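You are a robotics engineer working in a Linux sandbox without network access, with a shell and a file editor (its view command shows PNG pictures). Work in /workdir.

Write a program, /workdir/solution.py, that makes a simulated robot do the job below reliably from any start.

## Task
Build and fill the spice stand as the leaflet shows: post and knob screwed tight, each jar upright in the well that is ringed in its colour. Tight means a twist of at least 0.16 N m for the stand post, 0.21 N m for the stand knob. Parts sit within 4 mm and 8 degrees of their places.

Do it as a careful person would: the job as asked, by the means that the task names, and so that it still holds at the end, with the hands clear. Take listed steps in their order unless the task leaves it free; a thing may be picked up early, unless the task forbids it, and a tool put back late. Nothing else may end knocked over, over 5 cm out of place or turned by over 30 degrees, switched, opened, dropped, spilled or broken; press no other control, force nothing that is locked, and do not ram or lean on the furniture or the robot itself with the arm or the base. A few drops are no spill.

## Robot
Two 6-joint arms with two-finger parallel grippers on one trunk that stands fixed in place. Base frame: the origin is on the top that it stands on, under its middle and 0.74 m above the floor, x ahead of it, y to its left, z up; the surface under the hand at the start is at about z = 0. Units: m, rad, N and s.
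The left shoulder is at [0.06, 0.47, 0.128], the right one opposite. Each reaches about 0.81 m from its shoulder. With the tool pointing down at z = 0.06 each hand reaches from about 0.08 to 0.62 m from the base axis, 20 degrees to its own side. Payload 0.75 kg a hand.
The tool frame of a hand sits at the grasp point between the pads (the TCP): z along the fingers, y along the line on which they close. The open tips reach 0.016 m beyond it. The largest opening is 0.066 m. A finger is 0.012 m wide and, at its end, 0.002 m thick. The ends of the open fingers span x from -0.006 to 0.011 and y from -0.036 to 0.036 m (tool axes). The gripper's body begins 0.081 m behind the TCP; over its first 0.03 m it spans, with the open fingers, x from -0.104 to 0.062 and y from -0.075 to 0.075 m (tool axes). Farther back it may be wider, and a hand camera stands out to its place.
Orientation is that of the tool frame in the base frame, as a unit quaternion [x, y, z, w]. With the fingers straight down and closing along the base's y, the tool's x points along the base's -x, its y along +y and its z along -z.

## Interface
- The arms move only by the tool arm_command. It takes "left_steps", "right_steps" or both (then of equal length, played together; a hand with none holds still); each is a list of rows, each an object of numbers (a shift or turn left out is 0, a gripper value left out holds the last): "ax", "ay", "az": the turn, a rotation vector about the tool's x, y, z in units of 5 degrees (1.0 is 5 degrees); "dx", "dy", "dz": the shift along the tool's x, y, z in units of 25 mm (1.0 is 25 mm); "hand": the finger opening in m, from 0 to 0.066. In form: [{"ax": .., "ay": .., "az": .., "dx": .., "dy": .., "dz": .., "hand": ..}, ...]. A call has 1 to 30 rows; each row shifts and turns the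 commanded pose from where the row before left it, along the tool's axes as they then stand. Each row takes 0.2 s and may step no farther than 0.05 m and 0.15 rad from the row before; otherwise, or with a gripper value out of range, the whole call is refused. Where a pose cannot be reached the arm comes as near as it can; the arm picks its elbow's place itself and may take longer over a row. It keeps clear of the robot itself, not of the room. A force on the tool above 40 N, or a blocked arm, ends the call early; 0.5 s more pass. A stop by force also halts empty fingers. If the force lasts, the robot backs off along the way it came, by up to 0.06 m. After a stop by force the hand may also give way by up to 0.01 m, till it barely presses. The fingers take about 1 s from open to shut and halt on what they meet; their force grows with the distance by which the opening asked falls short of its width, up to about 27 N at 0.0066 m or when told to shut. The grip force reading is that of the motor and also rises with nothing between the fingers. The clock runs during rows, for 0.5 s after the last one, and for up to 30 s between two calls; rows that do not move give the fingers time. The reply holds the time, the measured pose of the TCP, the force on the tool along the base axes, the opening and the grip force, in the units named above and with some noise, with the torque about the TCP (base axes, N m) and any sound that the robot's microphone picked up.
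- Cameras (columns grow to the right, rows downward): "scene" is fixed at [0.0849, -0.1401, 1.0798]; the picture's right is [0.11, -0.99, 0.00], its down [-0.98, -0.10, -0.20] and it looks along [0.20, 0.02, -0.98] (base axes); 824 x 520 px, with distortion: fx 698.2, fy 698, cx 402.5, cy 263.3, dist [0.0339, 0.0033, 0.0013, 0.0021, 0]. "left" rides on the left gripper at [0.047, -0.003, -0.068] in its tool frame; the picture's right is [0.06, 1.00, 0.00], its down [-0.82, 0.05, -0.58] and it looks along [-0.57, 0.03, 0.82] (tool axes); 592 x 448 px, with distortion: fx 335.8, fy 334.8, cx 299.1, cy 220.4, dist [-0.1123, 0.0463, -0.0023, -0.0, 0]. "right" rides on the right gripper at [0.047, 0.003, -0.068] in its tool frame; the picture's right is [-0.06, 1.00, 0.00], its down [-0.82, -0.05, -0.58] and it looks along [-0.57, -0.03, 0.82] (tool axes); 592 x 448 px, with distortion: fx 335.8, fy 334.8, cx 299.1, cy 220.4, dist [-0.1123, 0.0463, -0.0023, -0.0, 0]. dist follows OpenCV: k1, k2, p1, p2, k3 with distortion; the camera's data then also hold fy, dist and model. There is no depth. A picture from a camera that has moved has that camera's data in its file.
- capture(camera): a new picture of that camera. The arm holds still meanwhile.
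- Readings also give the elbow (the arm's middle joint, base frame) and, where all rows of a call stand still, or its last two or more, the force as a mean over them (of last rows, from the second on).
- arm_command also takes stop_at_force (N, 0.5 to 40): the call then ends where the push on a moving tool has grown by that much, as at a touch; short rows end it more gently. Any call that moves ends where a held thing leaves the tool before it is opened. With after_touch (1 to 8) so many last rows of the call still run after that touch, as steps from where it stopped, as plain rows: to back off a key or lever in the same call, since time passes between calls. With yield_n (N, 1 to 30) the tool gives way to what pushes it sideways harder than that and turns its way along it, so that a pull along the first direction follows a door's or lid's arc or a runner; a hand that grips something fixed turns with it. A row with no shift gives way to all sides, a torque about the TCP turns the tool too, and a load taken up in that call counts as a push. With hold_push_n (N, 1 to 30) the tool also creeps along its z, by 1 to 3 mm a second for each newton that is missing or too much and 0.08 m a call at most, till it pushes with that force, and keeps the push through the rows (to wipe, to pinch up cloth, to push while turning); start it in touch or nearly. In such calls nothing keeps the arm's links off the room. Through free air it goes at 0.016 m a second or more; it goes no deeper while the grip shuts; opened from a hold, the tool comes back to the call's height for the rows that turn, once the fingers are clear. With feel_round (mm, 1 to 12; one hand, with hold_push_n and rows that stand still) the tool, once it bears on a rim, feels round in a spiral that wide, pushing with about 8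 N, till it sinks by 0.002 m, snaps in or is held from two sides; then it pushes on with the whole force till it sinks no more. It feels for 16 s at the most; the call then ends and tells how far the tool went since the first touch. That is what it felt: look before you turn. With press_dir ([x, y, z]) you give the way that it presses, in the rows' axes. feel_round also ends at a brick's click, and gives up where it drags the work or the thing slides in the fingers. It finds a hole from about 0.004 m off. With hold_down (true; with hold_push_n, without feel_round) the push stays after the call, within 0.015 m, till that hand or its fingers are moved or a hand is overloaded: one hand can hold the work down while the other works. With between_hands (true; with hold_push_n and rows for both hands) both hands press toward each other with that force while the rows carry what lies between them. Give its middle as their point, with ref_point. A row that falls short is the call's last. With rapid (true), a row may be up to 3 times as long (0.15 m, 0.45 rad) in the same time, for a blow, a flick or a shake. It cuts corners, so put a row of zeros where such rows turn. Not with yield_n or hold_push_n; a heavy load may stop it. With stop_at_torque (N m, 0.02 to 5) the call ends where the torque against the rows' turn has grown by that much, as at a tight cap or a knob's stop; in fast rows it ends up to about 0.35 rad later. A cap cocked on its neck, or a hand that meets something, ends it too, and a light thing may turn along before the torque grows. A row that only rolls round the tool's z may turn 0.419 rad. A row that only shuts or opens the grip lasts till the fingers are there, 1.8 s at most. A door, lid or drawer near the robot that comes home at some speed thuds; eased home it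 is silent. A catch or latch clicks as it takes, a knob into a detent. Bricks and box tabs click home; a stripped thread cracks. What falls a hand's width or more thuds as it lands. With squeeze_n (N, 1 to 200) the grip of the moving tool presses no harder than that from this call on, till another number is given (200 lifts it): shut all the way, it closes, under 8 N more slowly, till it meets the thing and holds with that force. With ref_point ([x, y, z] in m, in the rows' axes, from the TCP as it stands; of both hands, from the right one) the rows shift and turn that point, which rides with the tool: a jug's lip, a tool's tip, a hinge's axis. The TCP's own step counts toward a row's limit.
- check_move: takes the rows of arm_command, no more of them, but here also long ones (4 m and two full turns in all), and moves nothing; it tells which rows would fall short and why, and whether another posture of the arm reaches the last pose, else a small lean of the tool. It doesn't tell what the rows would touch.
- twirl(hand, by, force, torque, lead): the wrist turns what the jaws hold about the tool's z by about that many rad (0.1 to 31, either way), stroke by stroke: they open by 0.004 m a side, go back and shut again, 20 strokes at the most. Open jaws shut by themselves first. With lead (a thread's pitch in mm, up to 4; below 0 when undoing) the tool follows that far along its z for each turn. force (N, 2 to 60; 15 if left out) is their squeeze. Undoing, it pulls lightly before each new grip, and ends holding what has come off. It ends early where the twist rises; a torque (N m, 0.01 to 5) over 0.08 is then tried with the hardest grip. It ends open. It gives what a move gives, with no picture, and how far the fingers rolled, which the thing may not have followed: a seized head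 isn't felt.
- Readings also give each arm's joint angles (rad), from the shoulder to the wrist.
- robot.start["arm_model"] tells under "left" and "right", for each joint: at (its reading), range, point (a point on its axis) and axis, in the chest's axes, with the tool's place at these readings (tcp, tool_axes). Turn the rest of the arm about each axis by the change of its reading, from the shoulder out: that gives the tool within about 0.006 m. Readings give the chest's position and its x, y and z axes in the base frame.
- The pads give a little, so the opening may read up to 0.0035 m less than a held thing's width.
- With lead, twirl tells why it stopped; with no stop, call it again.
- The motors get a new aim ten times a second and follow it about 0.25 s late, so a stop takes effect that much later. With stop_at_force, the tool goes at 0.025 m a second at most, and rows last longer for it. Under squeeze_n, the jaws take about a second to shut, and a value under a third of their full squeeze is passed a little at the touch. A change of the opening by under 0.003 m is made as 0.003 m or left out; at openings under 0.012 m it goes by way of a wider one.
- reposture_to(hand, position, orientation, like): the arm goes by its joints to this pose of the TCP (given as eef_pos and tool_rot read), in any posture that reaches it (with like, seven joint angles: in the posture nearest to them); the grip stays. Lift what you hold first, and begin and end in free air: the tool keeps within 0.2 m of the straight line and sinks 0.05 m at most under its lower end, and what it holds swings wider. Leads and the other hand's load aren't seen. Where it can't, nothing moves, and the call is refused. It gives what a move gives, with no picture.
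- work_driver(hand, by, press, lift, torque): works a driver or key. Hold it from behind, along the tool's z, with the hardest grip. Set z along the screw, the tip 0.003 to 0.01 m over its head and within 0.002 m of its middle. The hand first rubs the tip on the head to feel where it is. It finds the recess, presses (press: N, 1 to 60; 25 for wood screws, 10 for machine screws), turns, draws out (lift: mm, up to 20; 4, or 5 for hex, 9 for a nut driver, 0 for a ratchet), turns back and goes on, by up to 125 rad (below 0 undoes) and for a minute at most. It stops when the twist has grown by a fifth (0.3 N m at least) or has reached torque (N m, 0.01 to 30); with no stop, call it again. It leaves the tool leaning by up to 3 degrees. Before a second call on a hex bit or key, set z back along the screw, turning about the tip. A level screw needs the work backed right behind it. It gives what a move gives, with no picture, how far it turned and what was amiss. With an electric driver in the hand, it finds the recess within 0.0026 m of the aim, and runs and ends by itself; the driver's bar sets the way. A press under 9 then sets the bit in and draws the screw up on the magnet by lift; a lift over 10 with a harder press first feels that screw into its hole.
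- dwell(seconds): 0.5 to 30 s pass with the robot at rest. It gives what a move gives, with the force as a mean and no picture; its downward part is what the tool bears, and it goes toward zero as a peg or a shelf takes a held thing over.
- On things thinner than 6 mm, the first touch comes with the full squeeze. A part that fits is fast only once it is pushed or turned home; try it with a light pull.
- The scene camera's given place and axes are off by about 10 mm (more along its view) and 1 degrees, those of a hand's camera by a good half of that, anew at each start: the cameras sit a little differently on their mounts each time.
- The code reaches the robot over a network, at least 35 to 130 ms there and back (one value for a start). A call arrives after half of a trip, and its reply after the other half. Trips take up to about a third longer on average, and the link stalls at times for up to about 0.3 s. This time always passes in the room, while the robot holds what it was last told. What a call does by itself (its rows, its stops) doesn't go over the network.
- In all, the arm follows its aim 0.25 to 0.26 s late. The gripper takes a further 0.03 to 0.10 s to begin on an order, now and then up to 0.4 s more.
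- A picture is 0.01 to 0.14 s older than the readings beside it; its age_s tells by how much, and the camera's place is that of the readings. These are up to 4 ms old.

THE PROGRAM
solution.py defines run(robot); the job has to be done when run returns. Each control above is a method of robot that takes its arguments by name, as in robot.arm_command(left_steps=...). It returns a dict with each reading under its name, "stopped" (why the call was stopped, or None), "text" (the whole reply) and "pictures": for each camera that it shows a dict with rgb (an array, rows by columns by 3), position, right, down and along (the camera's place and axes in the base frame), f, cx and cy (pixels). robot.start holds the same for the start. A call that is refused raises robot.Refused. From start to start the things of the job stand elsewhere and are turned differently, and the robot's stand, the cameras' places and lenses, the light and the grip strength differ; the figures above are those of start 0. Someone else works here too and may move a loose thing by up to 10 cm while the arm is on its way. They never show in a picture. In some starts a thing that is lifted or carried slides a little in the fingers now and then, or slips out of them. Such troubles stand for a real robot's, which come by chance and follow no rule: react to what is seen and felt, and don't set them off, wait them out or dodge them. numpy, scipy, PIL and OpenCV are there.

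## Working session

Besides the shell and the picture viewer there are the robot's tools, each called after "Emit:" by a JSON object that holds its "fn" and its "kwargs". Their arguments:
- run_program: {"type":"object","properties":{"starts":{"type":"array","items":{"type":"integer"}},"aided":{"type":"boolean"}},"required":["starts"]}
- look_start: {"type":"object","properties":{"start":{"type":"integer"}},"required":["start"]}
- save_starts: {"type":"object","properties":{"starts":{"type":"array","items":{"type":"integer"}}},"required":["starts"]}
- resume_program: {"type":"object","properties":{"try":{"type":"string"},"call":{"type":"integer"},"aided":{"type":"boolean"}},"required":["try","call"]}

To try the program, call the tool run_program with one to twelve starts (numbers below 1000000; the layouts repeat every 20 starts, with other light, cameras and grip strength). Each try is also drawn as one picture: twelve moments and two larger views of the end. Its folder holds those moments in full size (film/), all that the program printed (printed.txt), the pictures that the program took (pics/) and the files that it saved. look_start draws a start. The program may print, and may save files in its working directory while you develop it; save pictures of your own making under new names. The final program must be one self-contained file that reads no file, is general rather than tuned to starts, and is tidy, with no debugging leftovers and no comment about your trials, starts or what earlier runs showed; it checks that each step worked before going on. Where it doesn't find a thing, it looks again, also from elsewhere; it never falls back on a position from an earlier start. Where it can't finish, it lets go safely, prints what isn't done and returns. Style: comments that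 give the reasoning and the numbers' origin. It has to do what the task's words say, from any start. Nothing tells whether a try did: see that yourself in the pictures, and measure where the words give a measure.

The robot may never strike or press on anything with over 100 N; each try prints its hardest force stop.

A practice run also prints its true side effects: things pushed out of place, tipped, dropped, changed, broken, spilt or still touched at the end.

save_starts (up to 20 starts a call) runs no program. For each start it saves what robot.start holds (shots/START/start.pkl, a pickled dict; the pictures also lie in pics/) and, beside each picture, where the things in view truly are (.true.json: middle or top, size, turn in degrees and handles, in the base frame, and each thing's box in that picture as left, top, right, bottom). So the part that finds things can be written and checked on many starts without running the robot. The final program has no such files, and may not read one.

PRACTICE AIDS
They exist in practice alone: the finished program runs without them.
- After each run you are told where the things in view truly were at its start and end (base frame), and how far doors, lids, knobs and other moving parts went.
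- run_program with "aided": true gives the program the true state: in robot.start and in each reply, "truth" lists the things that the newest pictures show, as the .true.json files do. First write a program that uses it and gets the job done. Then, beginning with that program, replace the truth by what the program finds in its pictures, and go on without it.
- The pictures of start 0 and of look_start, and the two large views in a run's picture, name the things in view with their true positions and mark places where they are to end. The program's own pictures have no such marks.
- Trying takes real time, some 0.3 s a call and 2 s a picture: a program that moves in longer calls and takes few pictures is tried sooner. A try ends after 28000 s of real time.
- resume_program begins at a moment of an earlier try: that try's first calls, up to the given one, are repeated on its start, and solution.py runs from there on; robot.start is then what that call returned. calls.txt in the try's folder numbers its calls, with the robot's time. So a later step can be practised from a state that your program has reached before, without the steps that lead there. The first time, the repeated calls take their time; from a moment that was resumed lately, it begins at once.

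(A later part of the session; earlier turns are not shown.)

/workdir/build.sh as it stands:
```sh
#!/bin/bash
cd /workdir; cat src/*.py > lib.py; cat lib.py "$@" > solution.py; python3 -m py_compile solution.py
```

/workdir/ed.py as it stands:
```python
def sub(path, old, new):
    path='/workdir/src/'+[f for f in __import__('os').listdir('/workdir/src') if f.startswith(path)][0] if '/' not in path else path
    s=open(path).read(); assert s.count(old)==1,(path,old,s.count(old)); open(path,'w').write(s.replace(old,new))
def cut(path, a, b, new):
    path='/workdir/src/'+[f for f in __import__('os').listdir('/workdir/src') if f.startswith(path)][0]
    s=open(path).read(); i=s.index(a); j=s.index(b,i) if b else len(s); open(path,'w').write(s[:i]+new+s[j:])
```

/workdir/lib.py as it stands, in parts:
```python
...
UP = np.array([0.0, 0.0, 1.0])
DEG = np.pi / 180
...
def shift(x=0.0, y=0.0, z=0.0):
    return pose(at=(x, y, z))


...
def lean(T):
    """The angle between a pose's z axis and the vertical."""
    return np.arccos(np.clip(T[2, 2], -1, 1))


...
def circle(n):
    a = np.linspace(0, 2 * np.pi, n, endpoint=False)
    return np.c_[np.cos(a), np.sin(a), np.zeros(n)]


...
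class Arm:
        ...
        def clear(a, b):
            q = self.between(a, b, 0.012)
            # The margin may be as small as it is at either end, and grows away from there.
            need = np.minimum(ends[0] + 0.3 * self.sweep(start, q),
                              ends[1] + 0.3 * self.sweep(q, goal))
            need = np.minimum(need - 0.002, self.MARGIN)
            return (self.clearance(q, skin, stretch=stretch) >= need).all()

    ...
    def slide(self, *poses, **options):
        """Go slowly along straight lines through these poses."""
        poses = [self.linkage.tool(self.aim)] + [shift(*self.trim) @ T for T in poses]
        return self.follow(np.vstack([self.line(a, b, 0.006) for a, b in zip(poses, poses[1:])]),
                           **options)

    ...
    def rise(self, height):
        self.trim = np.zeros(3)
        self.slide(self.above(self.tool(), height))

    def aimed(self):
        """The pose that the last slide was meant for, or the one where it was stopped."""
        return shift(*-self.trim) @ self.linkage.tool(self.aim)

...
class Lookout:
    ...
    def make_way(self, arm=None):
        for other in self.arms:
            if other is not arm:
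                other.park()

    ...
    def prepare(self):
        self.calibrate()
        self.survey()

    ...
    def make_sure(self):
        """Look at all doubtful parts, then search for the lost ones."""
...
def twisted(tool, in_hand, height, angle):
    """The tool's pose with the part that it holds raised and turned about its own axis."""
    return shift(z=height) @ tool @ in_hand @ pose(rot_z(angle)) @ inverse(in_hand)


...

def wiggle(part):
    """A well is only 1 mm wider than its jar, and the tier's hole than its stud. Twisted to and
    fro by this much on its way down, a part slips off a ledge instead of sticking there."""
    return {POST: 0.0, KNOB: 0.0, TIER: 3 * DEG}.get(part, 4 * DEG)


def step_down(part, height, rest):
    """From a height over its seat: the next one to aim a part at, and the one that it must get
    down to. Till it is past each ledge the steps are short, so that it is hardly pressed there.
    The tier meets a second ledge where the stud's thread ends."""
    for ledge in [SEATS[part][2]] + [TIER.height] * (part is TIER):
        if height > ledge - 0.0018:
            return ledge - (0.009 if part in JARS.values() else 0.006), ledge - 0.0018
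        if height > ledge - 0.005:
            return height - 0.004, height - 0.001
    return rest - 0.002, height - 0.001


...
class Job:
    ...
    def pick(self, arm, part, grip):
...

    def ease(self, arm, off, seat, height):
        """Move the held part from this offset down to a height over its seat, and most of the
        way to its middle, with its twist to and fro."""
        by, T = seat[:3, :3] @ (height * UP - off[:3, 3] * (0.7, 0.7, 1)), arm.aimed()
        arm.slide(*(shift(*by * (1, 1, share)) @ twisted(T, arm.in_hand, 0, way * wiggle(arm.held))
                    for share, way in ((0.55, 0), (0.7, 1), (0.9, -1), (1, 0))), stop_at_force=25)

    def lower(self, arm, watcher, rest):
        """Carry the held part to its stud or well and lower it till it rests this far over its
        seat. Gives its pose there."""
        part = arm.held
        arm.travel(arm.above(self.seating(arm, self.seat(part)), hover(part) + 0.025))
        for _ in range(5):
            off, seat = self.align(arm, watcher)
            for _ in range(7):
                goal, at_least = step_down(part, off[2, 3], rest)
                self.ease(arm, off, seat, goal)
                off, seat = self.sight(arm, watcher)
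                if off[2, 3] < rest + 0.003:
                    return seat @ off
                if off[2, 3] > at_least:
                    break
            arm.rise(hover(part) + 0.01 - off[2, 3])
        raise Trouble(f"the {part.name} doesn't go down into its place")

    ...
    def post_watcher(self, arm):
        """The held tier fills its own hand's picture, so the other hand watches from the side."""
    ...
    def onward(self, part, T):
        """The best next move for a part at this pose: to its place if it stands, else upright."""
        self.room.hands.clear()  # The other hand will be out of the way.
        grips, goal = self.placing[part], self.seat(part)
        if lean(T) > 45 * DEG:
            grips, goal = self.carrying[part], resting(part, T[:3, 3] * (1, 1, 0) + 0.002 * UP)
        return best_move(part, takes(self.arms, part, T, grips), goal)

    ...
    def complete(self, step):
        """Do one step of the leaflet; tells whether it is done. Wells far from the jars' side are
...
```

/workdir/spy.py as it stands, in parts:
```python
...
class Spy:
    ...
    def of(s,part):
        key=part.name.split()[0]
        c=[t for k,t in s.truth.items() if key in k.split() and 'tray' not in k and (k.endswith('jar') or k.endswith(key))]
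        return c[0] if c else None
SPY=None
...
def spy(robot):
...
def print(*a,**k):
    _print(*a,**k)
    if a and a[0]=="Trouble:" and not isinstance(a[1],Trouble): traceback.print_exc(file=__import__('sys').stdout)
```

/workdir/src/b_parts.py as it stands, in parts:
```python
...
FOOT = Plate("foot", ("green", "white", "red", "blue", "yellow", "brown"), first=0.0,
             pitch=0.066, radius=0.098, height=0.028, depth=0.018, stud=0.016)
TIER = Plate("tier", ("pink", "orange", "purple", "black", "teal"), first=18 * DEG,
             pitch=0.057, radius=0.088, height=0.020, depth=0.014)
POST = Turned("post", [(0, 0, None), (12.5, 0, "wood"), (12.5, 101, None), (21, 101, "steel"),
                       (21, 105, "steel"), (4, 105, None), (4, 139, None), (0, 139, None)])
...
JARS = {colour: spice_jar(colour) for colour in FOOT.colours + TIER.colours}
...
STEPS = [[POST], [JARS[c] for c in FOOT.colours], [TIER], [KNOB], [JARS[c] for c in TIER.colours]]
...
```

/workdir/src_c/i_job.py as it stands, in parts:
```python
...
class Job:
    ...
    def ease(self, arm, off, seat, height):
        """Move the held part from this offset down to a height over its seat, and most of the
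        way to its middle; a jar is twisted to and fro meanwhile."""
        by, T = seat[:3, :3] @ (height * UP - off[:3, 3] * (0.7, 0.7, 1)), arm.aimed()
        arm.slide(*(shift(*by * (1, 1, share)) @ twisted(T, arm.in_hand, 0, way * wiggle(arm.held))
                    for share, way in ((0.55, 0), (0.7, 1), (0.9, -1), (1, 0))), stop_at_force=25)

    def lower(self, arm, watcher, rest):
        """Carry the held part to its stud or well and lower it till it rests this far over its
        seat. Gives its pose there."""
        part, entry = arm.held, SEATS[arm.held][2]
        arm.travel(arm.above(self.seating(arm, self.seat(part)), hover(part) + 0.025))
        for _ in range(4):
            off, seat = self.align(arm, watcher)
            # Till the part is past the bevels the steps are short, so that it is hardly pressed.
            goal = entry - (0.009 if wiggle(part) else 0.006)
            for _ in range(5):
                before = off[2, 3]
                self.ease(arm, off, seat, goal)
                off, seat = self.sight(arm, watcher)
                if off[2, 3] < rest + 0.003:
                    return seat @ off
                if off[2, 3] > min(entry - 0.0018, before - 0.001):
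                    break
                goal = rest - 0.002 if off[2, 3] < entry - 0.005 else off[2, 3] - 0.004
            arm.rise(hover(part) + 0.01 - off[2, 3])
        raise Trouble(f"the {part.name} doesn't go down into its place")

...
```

Emit:
{"fn": "run_program", "kwargs": {"starts": [111,202], "aided": true}}

```text
start 111: the program ran to its end; ended at 1886 s after 1327 calls; force stops 0; side effects: spice tier is still touched; picture: runs/032_start111/film.png
truly, at the start (base frame, m): spice stand foot middle [0.332, -0.112, 0.022], turned -86.0 degrees; spice tier middle [0.342, -0.442, 0.014], turned -59.0 degrees; green oregano jar middle [0.337, 0.128, 0.042], turned -6.0 degrees; white sea salt jar middle [0.262, 0.2, 0.042], turned 1.0 degrees; red paprika jar middle [0.412, 0.055, 0.042], turned 8.0 degrees; blue thyme jar middle [0.337, 0.272, 0.042], turned 15.0 degrees; yellow mustard jar middle [0.412, 0.199, 0.042], turned -6.0 degrees; brown cumin jar middle [0.262, 0.056, 0.042], turned 1.0 degrees; orange cayenne jar middle [0.262, 0.272, 0.042], turned 8.0 degrees; purple sage jar middle [0.337, 0.056, 0.042], turned 15.0 degrees; black allspice jar middle [0.262, 0.128, 0.042], turned -6.0 degrees; teal parsley jar middle [0.412, 0.271, 0.042], turned 1.0 degrees; pink ginger jar middle [0.337, 0.2, 0.042], turned 8.0 degrees; stand post middle [0.383, -0.297, 0.074], turned -84.0 degrees; stand knob middle [0.273, -0.308, 0.023], turned -84.0 degrees; spice leaflet middle [0.598, -0.019, 0.133], turned -88.0 degrees
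truly, at the end (base frame, m): spice stand foot middle [0.333, -0.111, 0.022], turned -87.0 degrees; spice tier middle [0.333, -0.111, 0.144], turned -83.0 degrees; green oregano jar middle [0.337, 0.128, 0.042], turned -6.0 degrees; white sea salt jar middle [0.262, 0.2, 0.042], turned 1.0 degrees; red paprika jar middle [0.412, 0.055, 0.042], turned 8.0 degrees; blue thyme jar middle [0.337, 0.272, 0.042], turned 15.0 degrees; yellow mustard jar middle [0.412, 0.199, 0.042], turned -6.0 degrees; brown cumin jar middle [0.262, 0.056, 0.042], turned 1.0 degrees; orange cayenne jar middle [0.262, 0.272, 0.042], turned 8.0 degrees; purple sage jar middle [0.337, 0.056, 0.042], turned 15.0 degrees; black allspice jar middle [0.262, 0.128, 0.042], turned -6.0 degrees; teal parsley jar middle [0.412, 0.271, 0.042], turned 1.0 degrees; pink ginger jar middle [0.337, 0.2, 0.042], turned 8.0 degrees; stand post middle [0.333, -0.111, 0.098], turned -54.0 degrees; stand knob middle [0.273, -0.308, 0.023], turned -84.0 degrees; cream parts tray middle [0.338, -0.402, 0.01], turned -84.0 degrees

start 202: the program ran to its end; ended at 1103 s after 694 calls; force stops 0; side effects: none; picture: runs/032_start202/film.png
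truly, at the start (base frame, m): spice stand foot middle [0.332, -0.112, 0.022], turned -86.0 degrees; spice tier middle [0.335, -0.446, 0.014], turned -56.0 degrees; green oregano jar middle [0.311, 0.172, 0.042], turned 3.0 degrees; white sea salt jar middle [0.226, 0.232, 0.042], turned 10.0 degrees; red paprika jar middle [0.396, 0.112, 0.042], turned 17.0 degrees; blue thyme jar middle [0.289, 0.315, 0.042], turned 24.0 degrees; yellow mustard jar middle [0.374, 0.255, 0.042], turned 3.0 degrees; brown cumin jar middle [0.247, 0.09, 0.042], turned 10.0 degrees; orange cayenne jar middle [0.215, 0.303, 0.042], turned 17.0 degrees; purple sage jar middle [0.322, 0.101, 0.042], turned 24.0 degrees; black allspice jar middle [0.237, 0.161, 0.042], turned 3.0 degrees; teal parsley jar middle [0.363, 0.326, 0.042], turned 10.0 degrees; pink ginger jar middle [0.3, 0.243, 0.042], turned 17.0 degrees; stand post middle [0.368, -0.3, 0.074], turned -81.0 degrees; stand knob middle [0.26, -0.317, 0.023], turned -81.0 degrees; spice leaflet middle [0.603, -0.099, 0.133], turned -88.0 degrees
truly, at the end (base frame, m): spice stand foot middle [0.401, -0.147, 0.028], turned -78.0 degrees; spice tier middle [0.396, -0.14, 0.149], turned -97.0 degrees; green oregano jar middle [0.311, 0.172, 0.042], turned 3.0 degrees; white sea salt jar middle [0.226, 0.232, 0.042], turned 10.0 degrees; red paprika jar middle [0.396, 0.112, 0.042], turned 17.0 degrees; yellow mustard jar middle [0.374, 0.255, 0.042], turned 3.0 degrees; brown cumin jar middle [0.247, 0.09, 0.042], turned 10.0 degrees; orange cayenne jar middle [0.215, 0.303, 0.042], turned 17.0 degrees; purple sage jar middle [0.322, 0.101, 0.042], turned 24.0 degrees; black allspice jar middle [0.237, 0.161, 0.042],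 turned 3.0 degrees; teal parsley jar middle [0.363, 0.326, 0.042], turned 10.0 degrees; pink ginger jar middle [0.3, 0.243, 0.042], turned 17.0 degrees; stand post middle [0.398, -0.143, 0.103], turned -56.0 degrees; stand knob middle [0.26, -0.317, 0.023], turned -81.0 degrees; spice leaflet middle [0.603, -0.099, 0.133], turned -88.0 degrees; cream parts tray middle [0.329, -0.407, 0.01], turned -81.0 degrees
```

```bash
cd /workdir && for s in 111 202; do echo == $s; grep -h -E 'TRIAL|Trouble|Error' runs/032_start$s/log.txt | cut -c1-260; done; tail -60 runs/032_start202/log.txt | cut -c1-200
```

```text
== 111
TRIAL 0 [0.8 0. ] . . (-0.4,0.5,27|0°|0N) (0.4,-0.6,15|1°|-1N) (0.1,-0.6,0|0°|1N) -> 0.143 0 -84.0 -84.4
TRIAL 1 [0.2 0.8] . . . (0.6,-0.8,25|1°|-2N) (1.0,-0.3,15|1°|-1N) (0.8,-0.6,1|0°|2N) -> 0.143 0 -84.0 -84.4
TRIAL 2 [-0.7  0.4] . (-0.0,-0.5,36|3°|-0N) . . . (-0.8,0.7,27|0°|-6N) (-0.0,0.7,19|1°|-3N) . . . (-0.6,0.9,27|0°|-5N) (0.2,0.7,17|1°|-4N) (0.3,0.7,12|1°|-6N) (0.9,-0.4,1|1°|4N) -> 0.143 0 -84.0 -84.4
TRIAL 3 [-0.6 -0.6] . . (-0.4,0.8,29|0°|-7N) (0.2,1.1,15|1°|-5N) (-0.2,0.7,1|1°|-2N) -> 0.143 0 -84.0 -84.4
TRIAL 4 [ 0.4 -0.7] . . (-0.3,-0.1,27|0°|-1N) (0.5,-0.1,13|0°|-0N) (-0.5,-0.0,0|0°|1N) -> 0.143 0 -84.0 -84.5
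TRIAL 5 [0.8 0.2] . . (-0.2,-0.1,27|0°|-1N) (0.2,-0.9,17|0°|-1N) (0.7,-0.7,10|1°|-0N) (0.2,-0.2,1|0°|1N) -> 0.143 0 -84.0 -84.5
TRIAL 6 [0.  0.8] . . . (0.0,-0.7,27|0°|-1N) (0.8,-0.8,14|0°|-1N) (1.3,-0.4,0|1°|2N) -> 0.143 0 -84.0 -84.5
TRIAL 7 [-0.8  0.2] . . (-0.9,3.5,34|1°|-1N) . . . . (-1.2,2.7,34|1°|-3N) . . . . (-0.4,0.9,26|0°|-6N) (0.1,1.0,20|0°|-0N) . . . (-0.8,0.6,28|0°|-6N) (-0.3,0.9,20|1°|0N) . . . (0.6,-0.1,36|0°|-0N) (-0.2,0.9,29|1°|-7N) (-0.1,0.9,20|0°|-0N) FAILED the tier doesn
TRIAL 7 [0. 0.] . . (-0.9,3.5,34|1°|-1N) . . . . (-1.2,2.7,34|1°|-3N) . . . . (-0.4,0.9,26|0°|-6N) (0.1,1.0,20|0°|-0N) . . . (-0.8,0.6,28|0°|-6N) (-0.3,0.9,20|1°|0N) . . . (0.6,-0.1,36|0°|-0N) (-0.2,0.9,29|1°|-7N) (-0.1,0.9,20|0°|-0N) . . (-0.9,0.5,28|0°|-5N) 
TRIAL 8 [-0.4 -0.7] . . . . . (-0.4,-0.7,25|1°|-0N) (-0.6,0.7,20|1°|3N) . . . . (0.1,0.5,26|1°|-0N) (-0.6,0.1,13|0°|-1N) (0.4,0.8,0|0°|0N) -> 0.143 0 -84.0 -84.5
TRIAL 9 [ 0.6 -0.6] . . . (-0.4,-0.7,24|1°|-2N) (-0.0,-0.7,17|0°|0N) (-0.6,-0.2,10|1°|0N) (0.1,-0.1,1|1°|1N) -> 0.143 0 -84.0 -84.4
TRIAL 10 [0.7 0.4] . . (-1.3,0.3,28|1°|-5N) (0.5,-0.5,13|1°|-2N) (0.6,-0.3,0|1°|2N) -> 0.143 0 -84.0 -84.5
TRIAL 11 [-0.2  0.8] . . (-0.1,0.6,31|1°|-5N) (0.9,0.2,26|1°|-6N) (0.8,0.5,16|0°|-6N) (1.0,-0.2,11|0°|-5N) (0.2,0.6,0|0°|-2N) -> 0.143 0 -84.0 -84.4
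TRIAL 12 [-1.4  0. ] . . . . (-0.3,2.4,35|1°|2N) . . . . . . (0.0,0.7,27|1°|-1N) (-0.2,0.6,20|1°|4N) . . . . (0.2,-0.1,26|1°|0N) (-0.2,0.9,20|1°|4N) . . . . . . (0.3,0.3,26|0°|0N) (-0.1,0.6,20|1°|4N) . . (-0.3,-0.3,36|0°|-0N) . . . (0.0,-0.3,30|1°|-0N) (-0.5,1
TRIAL 13 [-0.4 -1.4] . . (-0.3,0.2,21|2°|1N) (-0.6,0.3,20|1°|2N) . . . . (-0.3,0.8,27|0°|-0N) (-0.8,0.1,21|1°|3N) . . . . (-1.3,0.5,35|1°|4N) . . . . . . (-1.0,-0.0,26|0°|-0N) (-0.5,0.2,21|1°|4N) . . . . . . (-0.9,-0.1,28|0°|-0N) (-0.4,0.4,21|1°|4N) FAILED the
TRIAL 13 [0. 0.] . . (-0.3,0.2,21|2°|1N) (-0.6,0.3,20|1°|2N) . . . . (-0.3,0.8,27|0°|-0N) (-0.8,0.1,21|1°|3N) . . . . (-1.3,0.5,35|1°|4N) . . . . . . (-1.0,-0.0,26|0°|-0N) (-0.5,0.2,21|1°|4N) . . . . . . (-0.9,-0.1,28|0°|-0N) (-0.4,0.4,21|1°|4N) . . (-0.5,-0.7
TRIAL 14 [ 1.2 -0.7] . . . (-1.4,-1.1,34|2°|7N) . . . . . . (-0.3,-0.8,29|0°|1N) (-0.4,-0.6,20|0°|7N) . (0.8,0.9,36|0°|0N) . (-1.9,-1.3,34|1°|11N) . . (-1.6,0.1,30|1°|-6N) (-1.4,-0.2,25|2°|-4N) (0.6,-1.2,20|0°|8N) . . . . . . . (0.3,-1.1,27|0°|1N) (-0.4,-0.4,2
TRIAL 14 [0. 0.] . . . (-1.4,-1.1,34|2°|7N) . . . . . . (-0.3,-0.8,29|0°|1N) (-0.4,-0.6,20|0°|7N) . (0.8,0.9,36|0°|0N) . (-1.9,-1.3,34|1°|11N) . . (-1.6,0.1,30|1°|-6N) (-1.4,-0.2,25|2°|-4N) (0.6,-1.2,20|0°|8N) . . . . . . . (0.3,-1.1,27|0°|1N) (-0.4,-0.4,20|0°
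TRIAL 15 [1. 1.] . . . . . . . (-0.4,0.7,31|0°|-6N) (1.0,-0.3,27|0°|-5N) (0.5,-0.0,14|0°|-5N) (0.7,-1.0,1|1°|-1N) -> 0.143 0 -85.0 -84.4
TRIAL 16 [-0.7  1.2] . . . (1.2,-0.0,24|0°|-1N) (0.4,0.7,20|1°|3N) . . (-0.6,-0.3,36|0°|1N) . (1.1,0.7,26|1°|-0N) (0.2,0.1,20|2°|9N) . . . . (0.3,1.1,24|1°|-1N) (1.0,0.0,14|0°|-2N) (0.5,0.4,0|0°|8N) -> 0.143 0 -84.0 -84.4
TRIAL 17 [-1.4 -0.4] . . . . . . . (-0.3,0.9,26|1°|1N) (-0.3,0.7,20|1°|3N) . . (-0.8,-0.4,36|0°|0N) . (-0.1,1.1,22|2°|0N) (-0.3,-0.6,17|0°|-1N) (0.2,1.0,12|0°|-0N) (-0.1,1.0,2|1°|3N) -> 0.143 0 -85.0 -84.4
    raise Trouble(f"the {part.name} doesn't lie between the fingers as expected")
<run_path>.Trouble: the tier doesn't lie between the fingers as expected
== 202
TRIAL 0 [0.8 0. ] . . . (-0.5,-0.9,31|0°|-0N) (0.2,-0.2,25|0°|-0N) (0.2,-0.9,15|1°|2N) (0.2,-0.8,10|1°|0N) (0.6,-0.3,0|0°|2N) -> 0.143 0 -85.0 -83.6
TRIAL 1 [0.2 0.8] . (-0.3,-0.2,36|0°|1N) (-0.2,-0.2,36|0°|-0N) (-0.6,0.6,29|0°|-3N) (0.6,0.1,15|0°|-5N) (1.0,-0.6,0|0°|-1N) -> 0.143 0 -84.0 -83.6
TRIAL 2 [-0.7  0.4] . (0.9,0.9,36|0°|1N) (-1.0,0.5,29|0°|-4N) (-0.6,0.6,24|0°|-7N) (0.1,0.7,15|0°|-5N) (1.1,0.1,0|0°|3N) -> 0.143 0 -84.0 -83.6
TRIAL 3 [-0.6 -0.6] . . (-0.6,0.5,28|0°|-6N) (0.0,0.6,20|1°|0N) . . (-0.5,0.6,27|0°|-8N) (0.0,0.5,20|1°|-1N) . . (-0.2,0.5,28|0°|-7N) (-0.1,0.6,20|1°|-1N) . . (-0.4,0.5,29|0°|-3N) (0.0,0.9,23|0°|-7N) (-0.1,0.6,20|1°|-1N) . . . (-0.2,1.4,34|1°|-3N) FAILED the t
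TRIAL 3 [0. 0.] . . (-0.6,0.5,28|0°|-6N) (0.0,0.6,20|1°|0N) . . (-0.5,0.6,27|0°|-8N) (0.0,0.5,20|1°|-1N) . . (-0.2,0.5,28|0°|-7N) (-0.1,0.6,20|1°|-1N) . . (-0.4,0.5,29|0°|-3N) (0.0,0.9,23|0°|-7N) (-0.1,0.6,20|1°|-1N) . . . (-0.2,1.4,34|1°|-3N) . . (-0.3,0.5,31
TRIAL 4 [ 0.4 -0.7] . . (-1.2,-0.1,27|0°|1N) (-0.8,0.0,15|0°|2N) (-0.4,-0.2,11|0°|-0N) (-0.4,-0.1,0|0°|2N) -> 0.143 0 -84.0 -83.7
TRIAL 5 [0.8 0.2] . . . (0.5,-0.7,25|0°|0N) (0.2,-0.9,14|1°|-1N) (0.2,-1.1,0|0°|1N) -> 0.143 0 -84.0 -83.6
TRIAL 6 [0.  0.8] . . . (-0.6,0.4,30|0°|-6N) (0.2,-0.9,24|1°|-5N) (0.8,-0.1,16|0°|-5N) (0.9,-0.4,11|0°|-4N) (0.3,0.5,0|0°|-4N) -> 0.143 0 -84.0 -83.7
TRIAL 7 [-0.8  0.2] . . (0.1,0.5,28|0°|-6N) (0.8,0.7,20|1°|-0N) . . . (0.9,2.5,34|1°|-2N) . . . . (-0.3,0.7,26|0°|-7N) (0.1,0.4,14|0°|-6N) (0.3,0.7,0|0°|-4N) -> 0.143 0 -84.0 -83.7
TRIAL 8 [-0.4 -0.7] . . . (-0.7,0.5,30|0°|0N) (-0.3,0.8,24|1°|1N) (-0.7,0.3,15|0°|1N) (-0.4,0.4,11|0°|1N) (-0.5,0.3,1|0°|1N) -> 0.143 0 -84.0 -83.6
TRIAL 9 [ 0.6 -0.6] . . . (-1.0,-0.5,34|0°|3N) . . . (-0.8,-1.1,30|0°|0N) (-0.5,-1.1,25|0°|0N) (-0.7,-0.3,14|1°|1N) (0.0,-0.9,1|1°|3N) -> 0.143 0 -84.0 -83.6
TRIAL 10 [0.7 0.4] . (-0.1,0.5,36|3°|-0N) . . (-0.7,0.4,32|0°|-5N) (1.1,-0.9,26|0°|-7N) (-0.1,-0.5,16|0°|-5N) (0.8,-0.7,10|0°|-6N) (-0.6,-0.3,0|1°|-4N) -> 0.143 0 -85.0 -83.6
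TRIAL 11 [-0.2  0.8] FAILED the foot is not where it was
    raise Trouble(f"the {plate.name} is not where it was")
<run_path>.Trouble: the foot is not where it was
    print('TRIAL',trial,(bias*1000).round(1)[:2],*rec,'FAILED',e); bias[:]=0; job.lower(arm,w,0.0)
    raise Trouble(f"the {self.side} arm was stopped on its way: {stopped}")
<run_path>.Trouble: the right arm was stopped on its way: stopped in row 3 (right hand): the held thing left the tool; the commanded pose is now the measured one
      667 held [-40.6   2.2   7.3] [-0.09   0.007 -0.996] 175 0.89 gap 0.0251 err [0 2 0] tilt 0.4/0 yaw -83.8/-84.0
      667 near foot shown 0.57 158 0.99 err [1 2 0] tilt 0.1/0 yaw -86.1/-86.0
    667 sight off [-0.6  0.1 16. ] 0.4 deg F [-4.9, -4.5, -4.9]
      669 held [-40.1   1.8   7.3] [-0.091  0.005 -0.996] 172 0.89 gap 0.0251 err [0 2 0] tilt 0.2/0 yaw -83.9/-84.0
      669 near foot shown 0.54 154 0.99 err [1 2 0] tilt 0.1/0 yaw -86.1/-86.0
    669 sight off [-0.6 -0.9 10.4] 0.2 deg F [-4.3, -5.5, -6.1]
      671 held [-40.5   1.9   7.3] [-0.09   0.007 -0.996] 179 0.92 gap 0.0251 err [1 2 0] tilt 0.6/0 yaw -83.8/-84.0
      671 near foot shown 0.51 143 0.99 err [1 2 0] tilt 0.1/0 yaw -86.1/-86.0
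    671 sight off [-0.4  0.5  0.5] 0.6 deg F [-6.1, -7.7, -3.5]
TRIAL 10 [0.7 0.4] . (-0.1,0.5,36|3°|-0N) . . (-0.7,0.4,32|0°|-5N) (1.1,-0.9,26|0°|-7N) (-0.1,-0.5,16|0°|-5N) (0.8,-0.7,10|0°|-6N) (-0.6,-0.3,0|1°|-4N) -> 0.143 0 -85.0 -83.6
[674 t1067 cpu53] inspect tier
      677 near tier shown 0.85 197 0.99 err [2 3 1] tilt 0.1/0 yaw -84.2/-85.0
[677 t1074 cpu53] post_watcher right
      680 near foot shown 0.51 142 0.99 err [1 1 0] tilt 0.1/0 yaw -86.2/-86.0
[680 t1083 cpu53] pick right tier tilt-0
      683 near tier shown 0.72 171 0.99 err [3 4 0] tilt 0.1/0 yaw -83.8/-85.0
      686 near tier shown 0.64 153 0.99 err [3 3 0] tilt 0.2/0 yaw -84.1/-85.0
      688 near tier shown 0.65 153 0.99 err [3 3 0] tilt 0.2/0 yaw -84.1/-85.0
[690 t1099 cpu53] lower right left 
      692 held [-42.6   2.   21.5] [-0.364  0.027 -0.931] 205 1.00 gap 0.0263 err [0 3 0] tilt 21.4/22 yaw -86.4/-87.0
      692 near foot shown 0.56 NONE
TRIAL 11 [-0.2  0.8] FAILED the foot is not where it was
[692 t1100 cpu54] lower right left 
    call 694 arm_command t1103 ['stopped in row 3 (right hand): the held thing left the tool; the commanded pose is now the measured one']
Traceback (most recent call last):
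  File "solution.py", line 2217, in run
    try: job.lower(arm,w,0.0)
         ~~~~~~~~~^^^^^^^^^^^
  File "solution.py", line 2145, in g
    r=f(self,*a,**k)
  File "solution.py", line 1766, in lower
    off, seat = self.align(arm, watcher)
                ~~~~~~~~~~^^^^^^^^^^^^^^
  File "solution.py", line 1742, in align
    off, seat = self.sight(arm, watcher)
                ~~~~~~~~~~^^^^^^^^^^^^^^
  File "solution.py", line 2206, in biased
    off,seat=sight(self,arm,w); F=arm.reply[arm.side+'_contact_force']
             ~~~~~^^^^^^^^^^^^
  File "solution.py", line 2145, in g
    r=f(self,*a,**k)
  File "solution.py", line 1726, in sight
    raise Trouble(f"the {plate.name} is not where it was")
<run_path>.Trouble: the foot is not where it was

During handling of the above exception, another exception occurred:

Traceback (most recent call last):
  File "solution.py", line 2219, in run
    print('TRIAL',trial,(bias*1000).round(1)[:2],*rec,'FAILED',e); bias[:]=0; job.lower(arm,w,0.0)
                                                                              ~~~~~~~~~^^^^^^^^^^^
  File "solution.py", line 2145, in g
    r=f(self,*a,**k)
  File "solution.py", line 1764, in lower
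    arm.travel(arm.above(self.seating(arm, self.seat(part)), hover(part) + 0.025))
    ~~~~~~~~~~^^^^^^^^^^^^^^^^^^^^^^^^^^^^^^^^^^^^^^^^^^^^^^^^^^^^^^^^^^^^^^^^^^^^
  File "solution.py", line 1016, in travel
    raise Trouble(f"the {self.side} arm was stopped on its way: {stopped}")
<run_path>.Trouble: the right arm was stopped on its way: stopped in row 3 (right hand): the held thing left the tool; the commanded pose is now the measured one
END 694 1103.3 230 53.819869336
```

```bash
cd /workdir && cat > /tmp/p2.py <<'E'
import sys; sys.path.insert(0,'/workdir')
from ed import *
cut('h_','def wiggle(part):','def step_down','''def wiggle(part):
    """A well is only 1 mm wider than its jar. Twisted to and fro by this much on its way in,
    the jar slips off the well's bevel instead of sticking there."""
    return 4 * DEG if part in JARS.values() else 0.0


''')
sub('h_',"(0.009 if part in JARS.values() else 0.006)","(0.009 if wiggle(part) else 0.006)")
sub('i_','''way to its middle, with its twist to and fro."""''','''way to its middle; a jar is twisted to and fro meanwhile."""''')
sub('i_','''    def lower(self, arm, watcher, rest):
''','''    def jiggle(self, arm):
        """Move the held part to and fro along four lines. If it rests on the stud's ledge, it
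        comes over the middle on one of them and drops."""
        T = arm.aimed()
        arm.slide(*(shift(*by * way) @ T for way in circle(8)[:4] for by in (0.003, -0.003)), T,
                  stop_at_force=25)

    def lower(self, arm, watcher, rest):
''')
sub('i_','''                off, seat = self.sight(arm, watcher)
                if off[2, 3] < rest + 0.003:
''','''                off, seat = self.sight(arm, watcher)
                if part is TIER and off[2, 3] > at_least and abs(off[2, 3] - TIER.height) < 0.003:
                    self.jiggle(arm)
                    off, seat = self.sight(arm, watcher)
                if off[2, 3] < rest + 0.003:
''')
E
python3 /tmp/p2.py
cat > x13.py <<'E'
# repeated tier insertions with a deliberate bias, tier kept in hand, only past the ledge
def run(robot):
    robot=spy(robot); job=Job(robot); STEPS[:]=[[POST]]
    try:
        job.lookout.prepare(); job.complete([POST]); rng=np.random.default_rng(1)
        sight=Job.sight; bias=np.zeros(3); rec=[]
        def biased(self,arm,w):
            off,seat=sight(self,arm,w); F=arm.reply[arm.side+'_contact_force']
            if off[2,3]<0.035: rec.append(f'({off[0,3]*1000:.1f},{off[1,3]*1000:.1f},{off[2,3]*1000:.0f}|{lean(off)/DEG:.0f}°|{F[2]:.0f}N)')
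            else: rec.append('.')
            off[:3,3]+=seat[:3,:3].T@bias*(off[2,3]<0.032); return off,seat
        Job.sight=biased
        jig=Job.jiggle
        Job.jiggle=lambda s,a:(rec.append('JIG'),jig(s,a))
        job.lookout.make_sure()
        _,arm,grip=job.onward(TIER,job.places[TIER]); job.lookout.make_way(arm); w=job.post_watcher(arm)
        job.pick(arm,TIER,grip)
        for trial in range(20):
            a=trial*75*DEG; bias[:]=(0.0015+0.001*(trial>=10))*np.array([np.cos(a),np.sin(a),0]); rec.clear()
            try: job.lower(arm,w,0.0145); res='ok'
            except Trouble as e: res='FAILED '+str(e)
            f=SPY.of(FOOT); print('TRIAL',trial,(bias*1000).round(1)[:2],*rec,res,f['centre'],f['yaw'])
            bias[:]=0; arm.rise(0.035)
    except Exception: traceback.print_exc(file=__import__('sys').stdout)
    print('END',SPY.n,SPY.t,SPY.shots,time.process_time())
E
./build.sh spy.py x13.py
```

```text
(no output)
```

Emit:
{"fn": "run_program", "kwargs": {"starts": [111,202], "aided": true}}

```text
start 111: the program ran to its end; ended at 819 s after 628 calls; force stops 0; side effects: spice tier is still touched; picture: runs/033_start111/film.png
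truly, at the start (base frame, m): spice stand foot middle [0.332, -0.112, 0.022], turned -86.0 degrees; spice tier middle [0.342, -0.442, 0.014], turned -59.0 degrees; green oregano jar middle [0.337, 0.128, 0.042], turned -6.0 degrees; white sea salt jar middle [0.262, 0.2, 0.042], turned 1.0 degrees; red paprika jar middle [0.412, 0.055, 0.042], turned 8.0 degrees; blue thyme jar middle [0.337, 0.272, 0.042], turned 15.0 degrees; yellow mustard jar middle [0.412, 0.199, 0.042], turned -6.0 degrees; brown cumin jar middle [0.262, 0.056, 0.042], turned 1.0 degrees; orange cayenne jar middle [0.262, 0.272, 0.042], turned 8.0 degrees; purple sage jar middle [0.337, 0.056, 0.042], turned 15.0 degrees; black allspice jar middle [0.262, 0.128, 0.042], turned -6.0 degrees; teal parsley jar middle [0.412, 0.271, 0.042], turned 1.0 degrees; pink ginger jar middle [0.337, 0.2, 0.042], turned 8.0 degrees; stand post middle [0.383, -0.297, 0.074], turned -84.0 degrees; stand knob middle [0.273, -0.308, 0.023], turned -84.0 degrees; spice leaflet middle [0.598, -0.019, 0.133], turned -88.0 degrees
truly, at the end (base frame, m): spice stand foot middle [0.333, -0.111, 0.022], turned -87.0 degrees; spice tier middle [0.332, -0.112, 0.191], turned -85.0 degrees; green oregano jar middle [0.337, 0.128, 0.042], turned -6.0 degrees; white sea salt jar middle [0.262, 0.2, 0.042], turned 1.0 degrees; red paprika jar middle [0.412, 0.055, 0.042], turned 8.0 degrees; blue thyme jar middle [0.337, 0.272, 0.042], turned 15.0 degrees; yellow mustard jar middle [0.412, 0.199, 0.042], turned -6.0 degrees; brown cumin jar middle [0.262, 0.056, 0.042], turned 1.0 degrees; orange cayenne jar middle [0.262, 0.272, 0.042], turned 8.0 degrees; purple sage jar middle [0.337, 0.056, 0.042], turned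 15.0 degrees; black allspice jar middle [0.262, 0.128, 0.042], turned -6.0 degrees; teal parsley jar middle [0.412, 0.271, 0.042], turned 1.0 degrees; pink ginger jar middle [0.337, 0.2, 0.042], turned 8.0 degrees; stand post middle [0.333, -0.111, 0.098], turned -49.0 degrees; stand knob middle [0.273, -0.308, 0.023], turned -84.0 degrees; spice leaflet middle [0.598, -0.019, 0.133], turned -88.0 degrees

start 202: the program ran to its end; ended at 917 s after 664 calls; force stops 0; side effects: spice tier is still touched; picture: runs/033_start202/film.png
truly, at the start (base frame, m): spice stand foot middle [0.332, -0.112, 0.022], turned -86.0 degrees; spice tier middle [0.335, -0.446, 0.014], turned -56.0 degrees; green oregano jar middle [0.311, 0.172, 0.042], turned 3.0 degrees; white sea salt jar middle [0.226, 0.232, 0.042], turned 10.0 degrees; red paprika jar middle [0.396, 0.112, 0.042], turned 17.0 degrees; blue thyme jar middle [0.289, 0.315, 0.042], turned 24.0 degrees; yellow mustard jar middle [0.374, 0.255, 0.042], turned 3.0 degrees; brown cumin jar middle [0.247, 0.09, 0.042], turned 10.0 degrees; orange cayenne jar middle [0.215, 0.303, 0.042], turned 17.0 degrees; purple sage jar middle [0.322, 0.101, 0.042], turned 24.0 degrees; black allspice jar middle [0.237, 0.161, 0.042], turned 3.0 degrees; teal parsley jar middle [0.363, 0.326, 0.042], turned 10.0 degrees; pink ginger jar middle [0.3, 0.243, 0.042], turned 17.0 degrees; stand post middle [0.368, -0.3, 0.074], turned -81.0 degrees; stand knob middle [0.26, -0.317, 0.023], turned -81.0 degrees; spice leaflet middle [0.603, -0.099, 0.133], turned -88.0 degrees
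truly, at the end (base frame, m): spice stand foot middle [0.333, -0.112, 0.022], turned -86.0 degrees; spice tier middle [0.329, -0.11, 0.188], turned -84.0 degrees; green oregano jar middle [0.311, 0.172, 0.042], turned 3.0 degrees; white sea salt jar middle [0.226, 0.232, 0.042], turned 10.0 degrees; red paprika jar middle [0.396, 0.112, 0.042], turned 17.0 degrees; brown cumin jar middle [0.247, 0.09, 0.042], turned 10.0 degrees; orange cayenne jar middle [0.215, 0.303, 0.042], turned 17.0 degrees; purple sage jar middle [0.322, 0.101, 0.042], turned 24.0 degrees; black allspice jar middle [0.237, 0.161, 0.042], turned 3.0 degrees; teal parsley jar middle [0.363, 0.326, 0.042], turned 10.0 degrees; stand post middle [0.333, -0.112, 0.098], turned -63.0 degrees; stand knob middle [0.26, -0.317, 0.023], turned -81.0 degrees; spice leaflet middle [0.603, -0.099, 0.133], turned -88.0 degrees; pale blue jar tray middle [0.305, 0.208, 0.006], turned -81.0 degrees; cream parts tray middle [0.329, -0.407, 0.01], turned -81.0 degrees
```

```bash
cd /workdir && for s in 111 202; do echo == $s; grep -h -E 'TRIAL|Trouble|Error|    call' runs/033_start$s/log.txt | grep -v torque | cut -c1-300; done
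```

```text
== 111
TRIAL 0 [1.5 0. ] . . (-0.2,0.5,30|1°|1N) (-0.4,-0.7,28|0°|-1N) (-0.1,-1.2,16|1°|0N) ok [0.332, -0.112, 0.022] -87.0
TRIAL 1 [0.4 1.4] . . (0.5,0.2,29|0°|-1N) (1.1,-0.0,26|0°|-1N) (1.0,-0.3,17|1°|1N) ok [0.332, -0.112, 0.022] -87.0
TRIAL 2 [-1.3  0.7] . . . (-0.3,-0.3,30|0°|1N) (0.2,0.9,26|0°|2N) (0.3,-0.5,21|4°|10N) JIG (-0.2,-0.1,21|3°|-4N) . . . (1.0,-0.2,29|0°|-1N) (0.4,-0.1,20|3°|10N) JIG (-0.2,-0.8,19|2°|-4N) . . . . (1.1,-0.0,27|0°|1N) (0.5,0.5,20|1°|10N) JIG (0.8,-0.5,18|1°|-4N) (0.3,0.4,12|1°|-1N) ok [0.332, -0.112, 0
TRIAL 3 [-1.1 -1.1] . . (0.6,0.2,27|1°|0N) (-0.4,0.9,16|1°|2N) ok [0.332, -0.112, 0.022] -87.0
TRIAL 4 [ 0.8 -1.3] . . (0.2,-0.6,29|0°|-0N) (-1.0,0.4,24|0°|-1N) (-0.9,-0.1,15|0°|2N) ok [0.332, -0.112, 0.022] -87.0
TRIAL 5 [1.4 0.4] . . (-1.1,0.0,28|0°|1N) (-0.2,-1.1,20|1°|4N) JIG (0.8,-0.5,17|0°|-4N) ok [0.332, -0.112, 0.022] -87.0
TRIAL 6 [0.  1.5] . . (0.0,0.2,28|0°|2N) (0.7,-0.4,15|0°|0N) ok [0.332, -0.112, 0.022] -87.0
TRIAL 7 [-1.4  0.4] . . (-0.2,-0.2,28|0°|0N) (0.5,0.9,20|0°|11N) JIG (0.5,0.8,20|0°|-4N) . . . (0.5,-0.2,28|1°|-0N) (0.3,0.9,15|1°|1N) ok [0.332, -0.112, 0.022] -87.0
TRIAL 8 [-0.7 -1.3] . . (-0.8,-0.0,28|0°|0N) (-1.1,-0.5,20|3°|8N) JIG (-0.6,0.2,18|2°|-4N) . . (-0.3,0.8,28|0°|-0N) (0.1,0.7,14|0°|1N) ok [0.332, -0.112, 0.022] -87.0
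TRIAL 9 [ 1.1 -1.1] . . (-0.2,-0.2,26|0°|0N) (-0.3,-0.0,15|0°|1N) ok [0.332, -0.112, 0.022] -87.0
TRIAL 10 [2.2 1.2] . . (-0.4,-0.6,27|1°|0N) (0.3,-1.0,20|1°|7N) JIG (-0.1,-0.6,20|1°|-5N) . . (-0.4,-0.7,27|1°|1N) (0.5,-0.9,15|0°|4N) ok [0.332, -0.112, 0.022] -87.0
TRIAL 11 [-0.6  2.4] . . (0.1,-0.4,28|1°|1N) (1.0,0.3,13|0°|2N) ok [0.332, -0.112, 0.022] -87.0
TRIAL 12 [-2.5  0. ] . . (-0.7,-0.3,26|0°|0N) (-0.3,0.1,20|2°|11N) JIG (-0.3,-0.1,19|3°|-4N) . . . (-0.9,-0.6,28|0°|-1N) (-0.2,0.2,17|2°|2N) ok [0.332, -0.112, 0.022] -87.0
TRIAL 13 [-0.6 -2.4] . . (-0.6,-0.8,28|1°|2N) (-1.0,-0.5,20|2°|11N) JIG (-0.5,0.2,20|1°|-4N) . . (0.2,0.2,27|1°|-0N) (-1.0,-0.2,20|2°|13N) JIG (-1.2,-0.2,20|1°|-2N) . . (0.9,-0.4,28|1°|-1N) (-0.7,-0.5,20|3°|13N) JIG (-0.4,0.1,21|2°|-5N) . . (0.2,-0.1,28|1°|0N) (-0.5,0.8,15|1°|6N) ok [0.333, -0.111, 
TRIAL 14 [ 2.2 -1.3] . . (0.0,0.0,30|0°|-0N) (-0.8,-0.7,27|0°|-0N) (-0.2,-1.1,15|1°|2N) ok [0.333, -0.111, 0.022] -87.0
TRIAL 15 [1.8 1.8] . . (0.5,-0.2,27|1°|0N) (1.1,-0.4,20|1°|4N) JIG (1.0,-0.4,18|2°|-4N) . . (0.3,-0.7,27|0°|1N) (0.5,-0.8,13|0°|-0N) ok [0.333, -0.111, 0.022] -87.0
TRIAL 16 [-1.3  2.2] . . . (0.8,0.6,29|0°|0N) (1.1,0.1,13|0°|2N) ok [0.333, -0.111, 0.022] -87.0
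TRIAL 17 [-2.4 -0.6] . . (-0.7,0.3,29|0°|0N) (-0.7,-0.8,21|5°|11N) JIG (-0.6,0.0,20|3°|-3N) . . (-0.5,0.7,26|1°|-0N) (0.1,1.0,15|1°|1N) ok [0.333, -0.111, 0.022] -87.0
TRIAL 18 [ 0.  -2.5] . . . (0.4,-0.4,28|0°|-0N) (-1.1,-0.9,20|4°|10N) JIG (-0.3,-0.8,21|4°|-4N) . . (-0.2,-1.0,27|0°|0N) (-0.8,-0.8,20|3°|12N) JIG (-0.8,-1.0,19|2°|-4N) . . (-0.0,0.3,28|1°|0N) (-0.8,-0.2,20|2°|12N) JIG (-0.7,-0.5,19|1°|-4N) . . (0.2,0.5,26|1°|1N) (-0.9,-0.8,20|2°|12N) JIG (-0.9,-0.6
TRIAL 19 [ 2.4 -0.6] . . (-0.2,-0.5,28|0°|1N) (0.2,-1.4,15|1°|1N) ok [0.333, -0.111, 0.022] -87.0
== 202
TRIAL 0 [1.5 0. ] . . (0.3,0.3,28|0°|1N) (0.1,-1.3,17|1°|2N) ok [0.332, -0.112, 0.022] -86.0
TRIAL 1 [0.4 1.4] . . (0.6,0.2,27|0°|0N) (1.1,-0.2,14|1°|1N) ok [0.332, -0.112, 0.022] -86.0
TRIAL 2 [-1.3  0.7] . . (0.1,0.9,29|0°|2N) (0.4,-1.1,20|5°|10N) JIG (-0.1,-0.5,18|3°|-6N) (0.3,-0.3,14|3°|1N) ok [0.332, -0.112, 0.022] -86.0
TRIAL 3 [-1.1 -1.1] . . (-0.4,-0.7,28|0°|-0N) (-0.2,-0.3,21|4°|11N) JIG (-0.0,-0.7,19|4°|-5N) . . . (0.7,0.0,29|0°|0N) (-0.1,0.3,20|2°|11N) JIG (-0.0,-0.0,18|2°|-5N) . . (0.4,0.3,28|0°|1N) (-0.3,-0.0,20|3°|11N) JIG (-0.3,-0.9,19|4°|-3N) . . . (0.6,0.6,30|0°|0N) (-0.1,0.8,25|0°|1N) (-0.4,0.4,20|1°|16
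TRIAL 4 [ 0.8 -1.3] . . (-0.1,-0.0,29|0°|0N) (-0.7,-1.0,25|0°|0N) (-0.8,-0.7,16|2°|2N) ok [0.332, -0.112, 0.022] -86.0
TRIAL 5 [1.4 0.4] . (-1.0,0.0,35|6°|1N) . (-0.8,-0.9,26|0°|0N) (-0.2,-1.1,18|1°|1N) JIG (1.0,0.1,14|2°|-5N) ok [0.332, -0.112, 0.022] -86.0
TRIAL 6 [0.  1.5] . . . . (0.8,0.4,30|0°|0N) (0.9,0.1,26|0°|1N) (0.9,-0.5,16|1°|2N) ok [0.332, -0.112, 0.022] -86.0
TRIAL 7 [-1.4  0.4] . . . (-0.4,-0.1,31|0°|0N) (0.5,0.6,27|0°|0N) (0.2,-0.3,21|4°|14N) JIG (0.0,-0.5,19|4°|-2N) . . (-0.1,-0.1,29|0°|-0N) (0.2,0.6,27|0°|2N) (0.3,0.1,20|2°|14N) JIG (0.7,-0.7,16|1°|-5N) ok [0.332, -0.112, 0.022] -86.0
TRIAL 8 [-0.7 -1.3] . . . . (-0.9,-0.3,27|0°|1N) (-1.0,-0.7,20|3°|13N) JIG (-0.9,-0.6,16|2°|-5N) ok [0.332, -0.112, 0.022] -86.0
TRIAL 9 [ 1.1 -1.1] . . (-0.0,-0.0,29|0°|-0N) (-0.7,-0.5,15|2°|2N) ok [0.332, -0.112, 0.022] -86.0
TRIAL 10 [2.2 1.2] . . (-0.6,-0.6,29|0°|1N) (0.4,-1.1,24|0°|1N) (0.7,-1.2,20|1°|4N) JIG (0.9,-1.1,20|1°|-3N) . . (0.5,0.5,27|0°|0N) (0.4,-0.8,14|0°|0N) ok [0.332, -0.112, 0.022] -86.0
TRIAL 11 [-0.6  2.4] . . (-0.0,0.0,27|0°|1N) (0.8,-0.2,15|1°|1N) ok [0.332, -0.112, 0.022] -86.0
TRIAL 12 [-2.5  0. ] . . (0.1,0.6,30|0°|1N) (0.1,0.9,22|0°|-1N) (-0.4,0.4,20|2°|9N) JIG (0.4,-0.0,20|2°|-3N) . . (0.4,-0.3,30|0°|0N) (0.0,0.9,24|0°|2N) (-0.5,0.2,20|2°|14N) JIG (0.1,0.1,19|1°|-5N) . . (-0.3,0.5,30|1°|1N) (0.1,0.9,25|1°|1N) (-0.0,0.1,20|3°|11N) JIG (0.5,0.2,16|1°|-5N) ok [0.332, -0.1
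TRIAL 13 [-0.6 -2.4] . . (-0.4,-0.3,27|0°|0N) (-1.0,-0.4,20|3°|14N) JIG (-1.1,-0.6,16|2°|-5N) ok [0.332, -0.112, 0.022] -86.0
TRIAL 14 [ 2.2 -1.3] . . (0.7,0.2,27|0°|0N) (-0.4,-1.1,15|1°|8N) ok [0.332, -0.112, 0.022] -86.0
TRIAL 15 [1.8 1.8] . . (0.5,0.0,28|0°|0N) (1.0,-0.6,16|1°|2N) ok [0.332, -0.112, 0.022] -86.0
TRIAL 16 [-1.3  2.2] . . (0.1,-0.2,28|0°|-0N) (0.9,-0.2,20|2°|7N) JIG (0.3,-0.1,15|2°|-4N) ok [0.332, -0.112, 0.022] -86.0
TRIAL 17 [-2.4 -0.6] . . . (0.8,0.0,26|0°|1N) (-0.5,0.2,20|2°|10N) JIG (-0.6,-0.5,19|3°|-4N) . . . (0.3,-0.3,29|0°|0N) (-0.4,-0.9,20|5°|9N) JIG (0.0,-1.2,19|5°|-5N) . . (0.2,-0.3,28|0°|-0N) (-0.4,-0.5,20|4°|11N) JIG (-0.7,-0.3,20|3°|-1N) . . . (-0.6,0.1,28|0°|1N) (-0.4,-0.8,21|5°|13N) JIG (0.2,-0.4,
TRIAL 18 [ 0.  -2.5] . . (0.2,0.3,30|0°|-0N) (-1.0,-0.3,26|0°|2N) (-1.2,-0.4,21|2°|9N) JIG (-0.9,-0.3,19|2°|-4N) . . (0.4,-0.1,28|0°|-0N) (-1.1,-1.1,20|4°|10N) JIG (-1.0,-1.0,18|4°|-6N) . . (-0.6,-0.4,30|0°|1N) (-1.0,0.3,26|0°|2N) (-1.1,-0.3,20|2°|12N) JIG (-1.0,-0.6,18|2°|-4N) (-0.9,-0.3,14|2°|3N) 
TRIAL 19 [ 2.4 -0.6] . . (0.3,0.3,28|0°|0N) (-0.4,-1.3,17|2°|1N) ok [0.333, -0.112, 0.022] -86.0
```

```bash
cd /workdir && cat > /tmp/p3.py <<'E'
import sys; sys.path.insert(0,'/workdir')
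from ed import *
cut('i_','    def ease(self','    def lower(self','''    def ease(self, arm, off, seat, height):
        """Move the held part from this offset down to a height over its seat, and most of the
        way to its middle. A jar is twisted to and fro meanwhile. The tier is moved to and fro
        along four lines as it passes the stud's ledge, and so comes over its middle."""
        by, T = seat[:3, :3] @ (height * UP - off[:3, 3] * (0.7, 0.7, 1)), arm.aimed()
        ways = [twisted(T, arm.in_hand, 0, way * wiggle(arm.held)) for way in (0, 1, -1, 0)]
        shares = 0.55, 0.7, 0.9, 1
        if arm.held is TIER and height < TIER.height < off[2, 3] + 0.002:
            ways = [T, *(shift(*r * way) @ T for way in circle(8)[:4] for r in (0.003, -0.003)), T]
            shares = np.linspace(0.3, 1, len(ways))
        arm.slide(*(shift(*by * (1, 1, share)) @ way for share, way in zip(shares, ways)),
                  stop_at_force=25)

''')
sub('i_','''                if part is TIER and off[2, 3] > at_least and abs(off[2, 3] - TIER.height) < 0.003:
                    self.jiggle(arm)
                    off, seat = self.sight(arm, watcher)
''','')
E
python3 /tmp/p3.py; sed -i '/jig=Job.jiggle/d;/Job.jiggle=/d' x13.py; sed -i 's/job.lower(arm,w,0.0145)/job.lower(arm,w,0.0135)/' x13.py
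./build.sh spy.py x13.py
```

```text
(no output)
```

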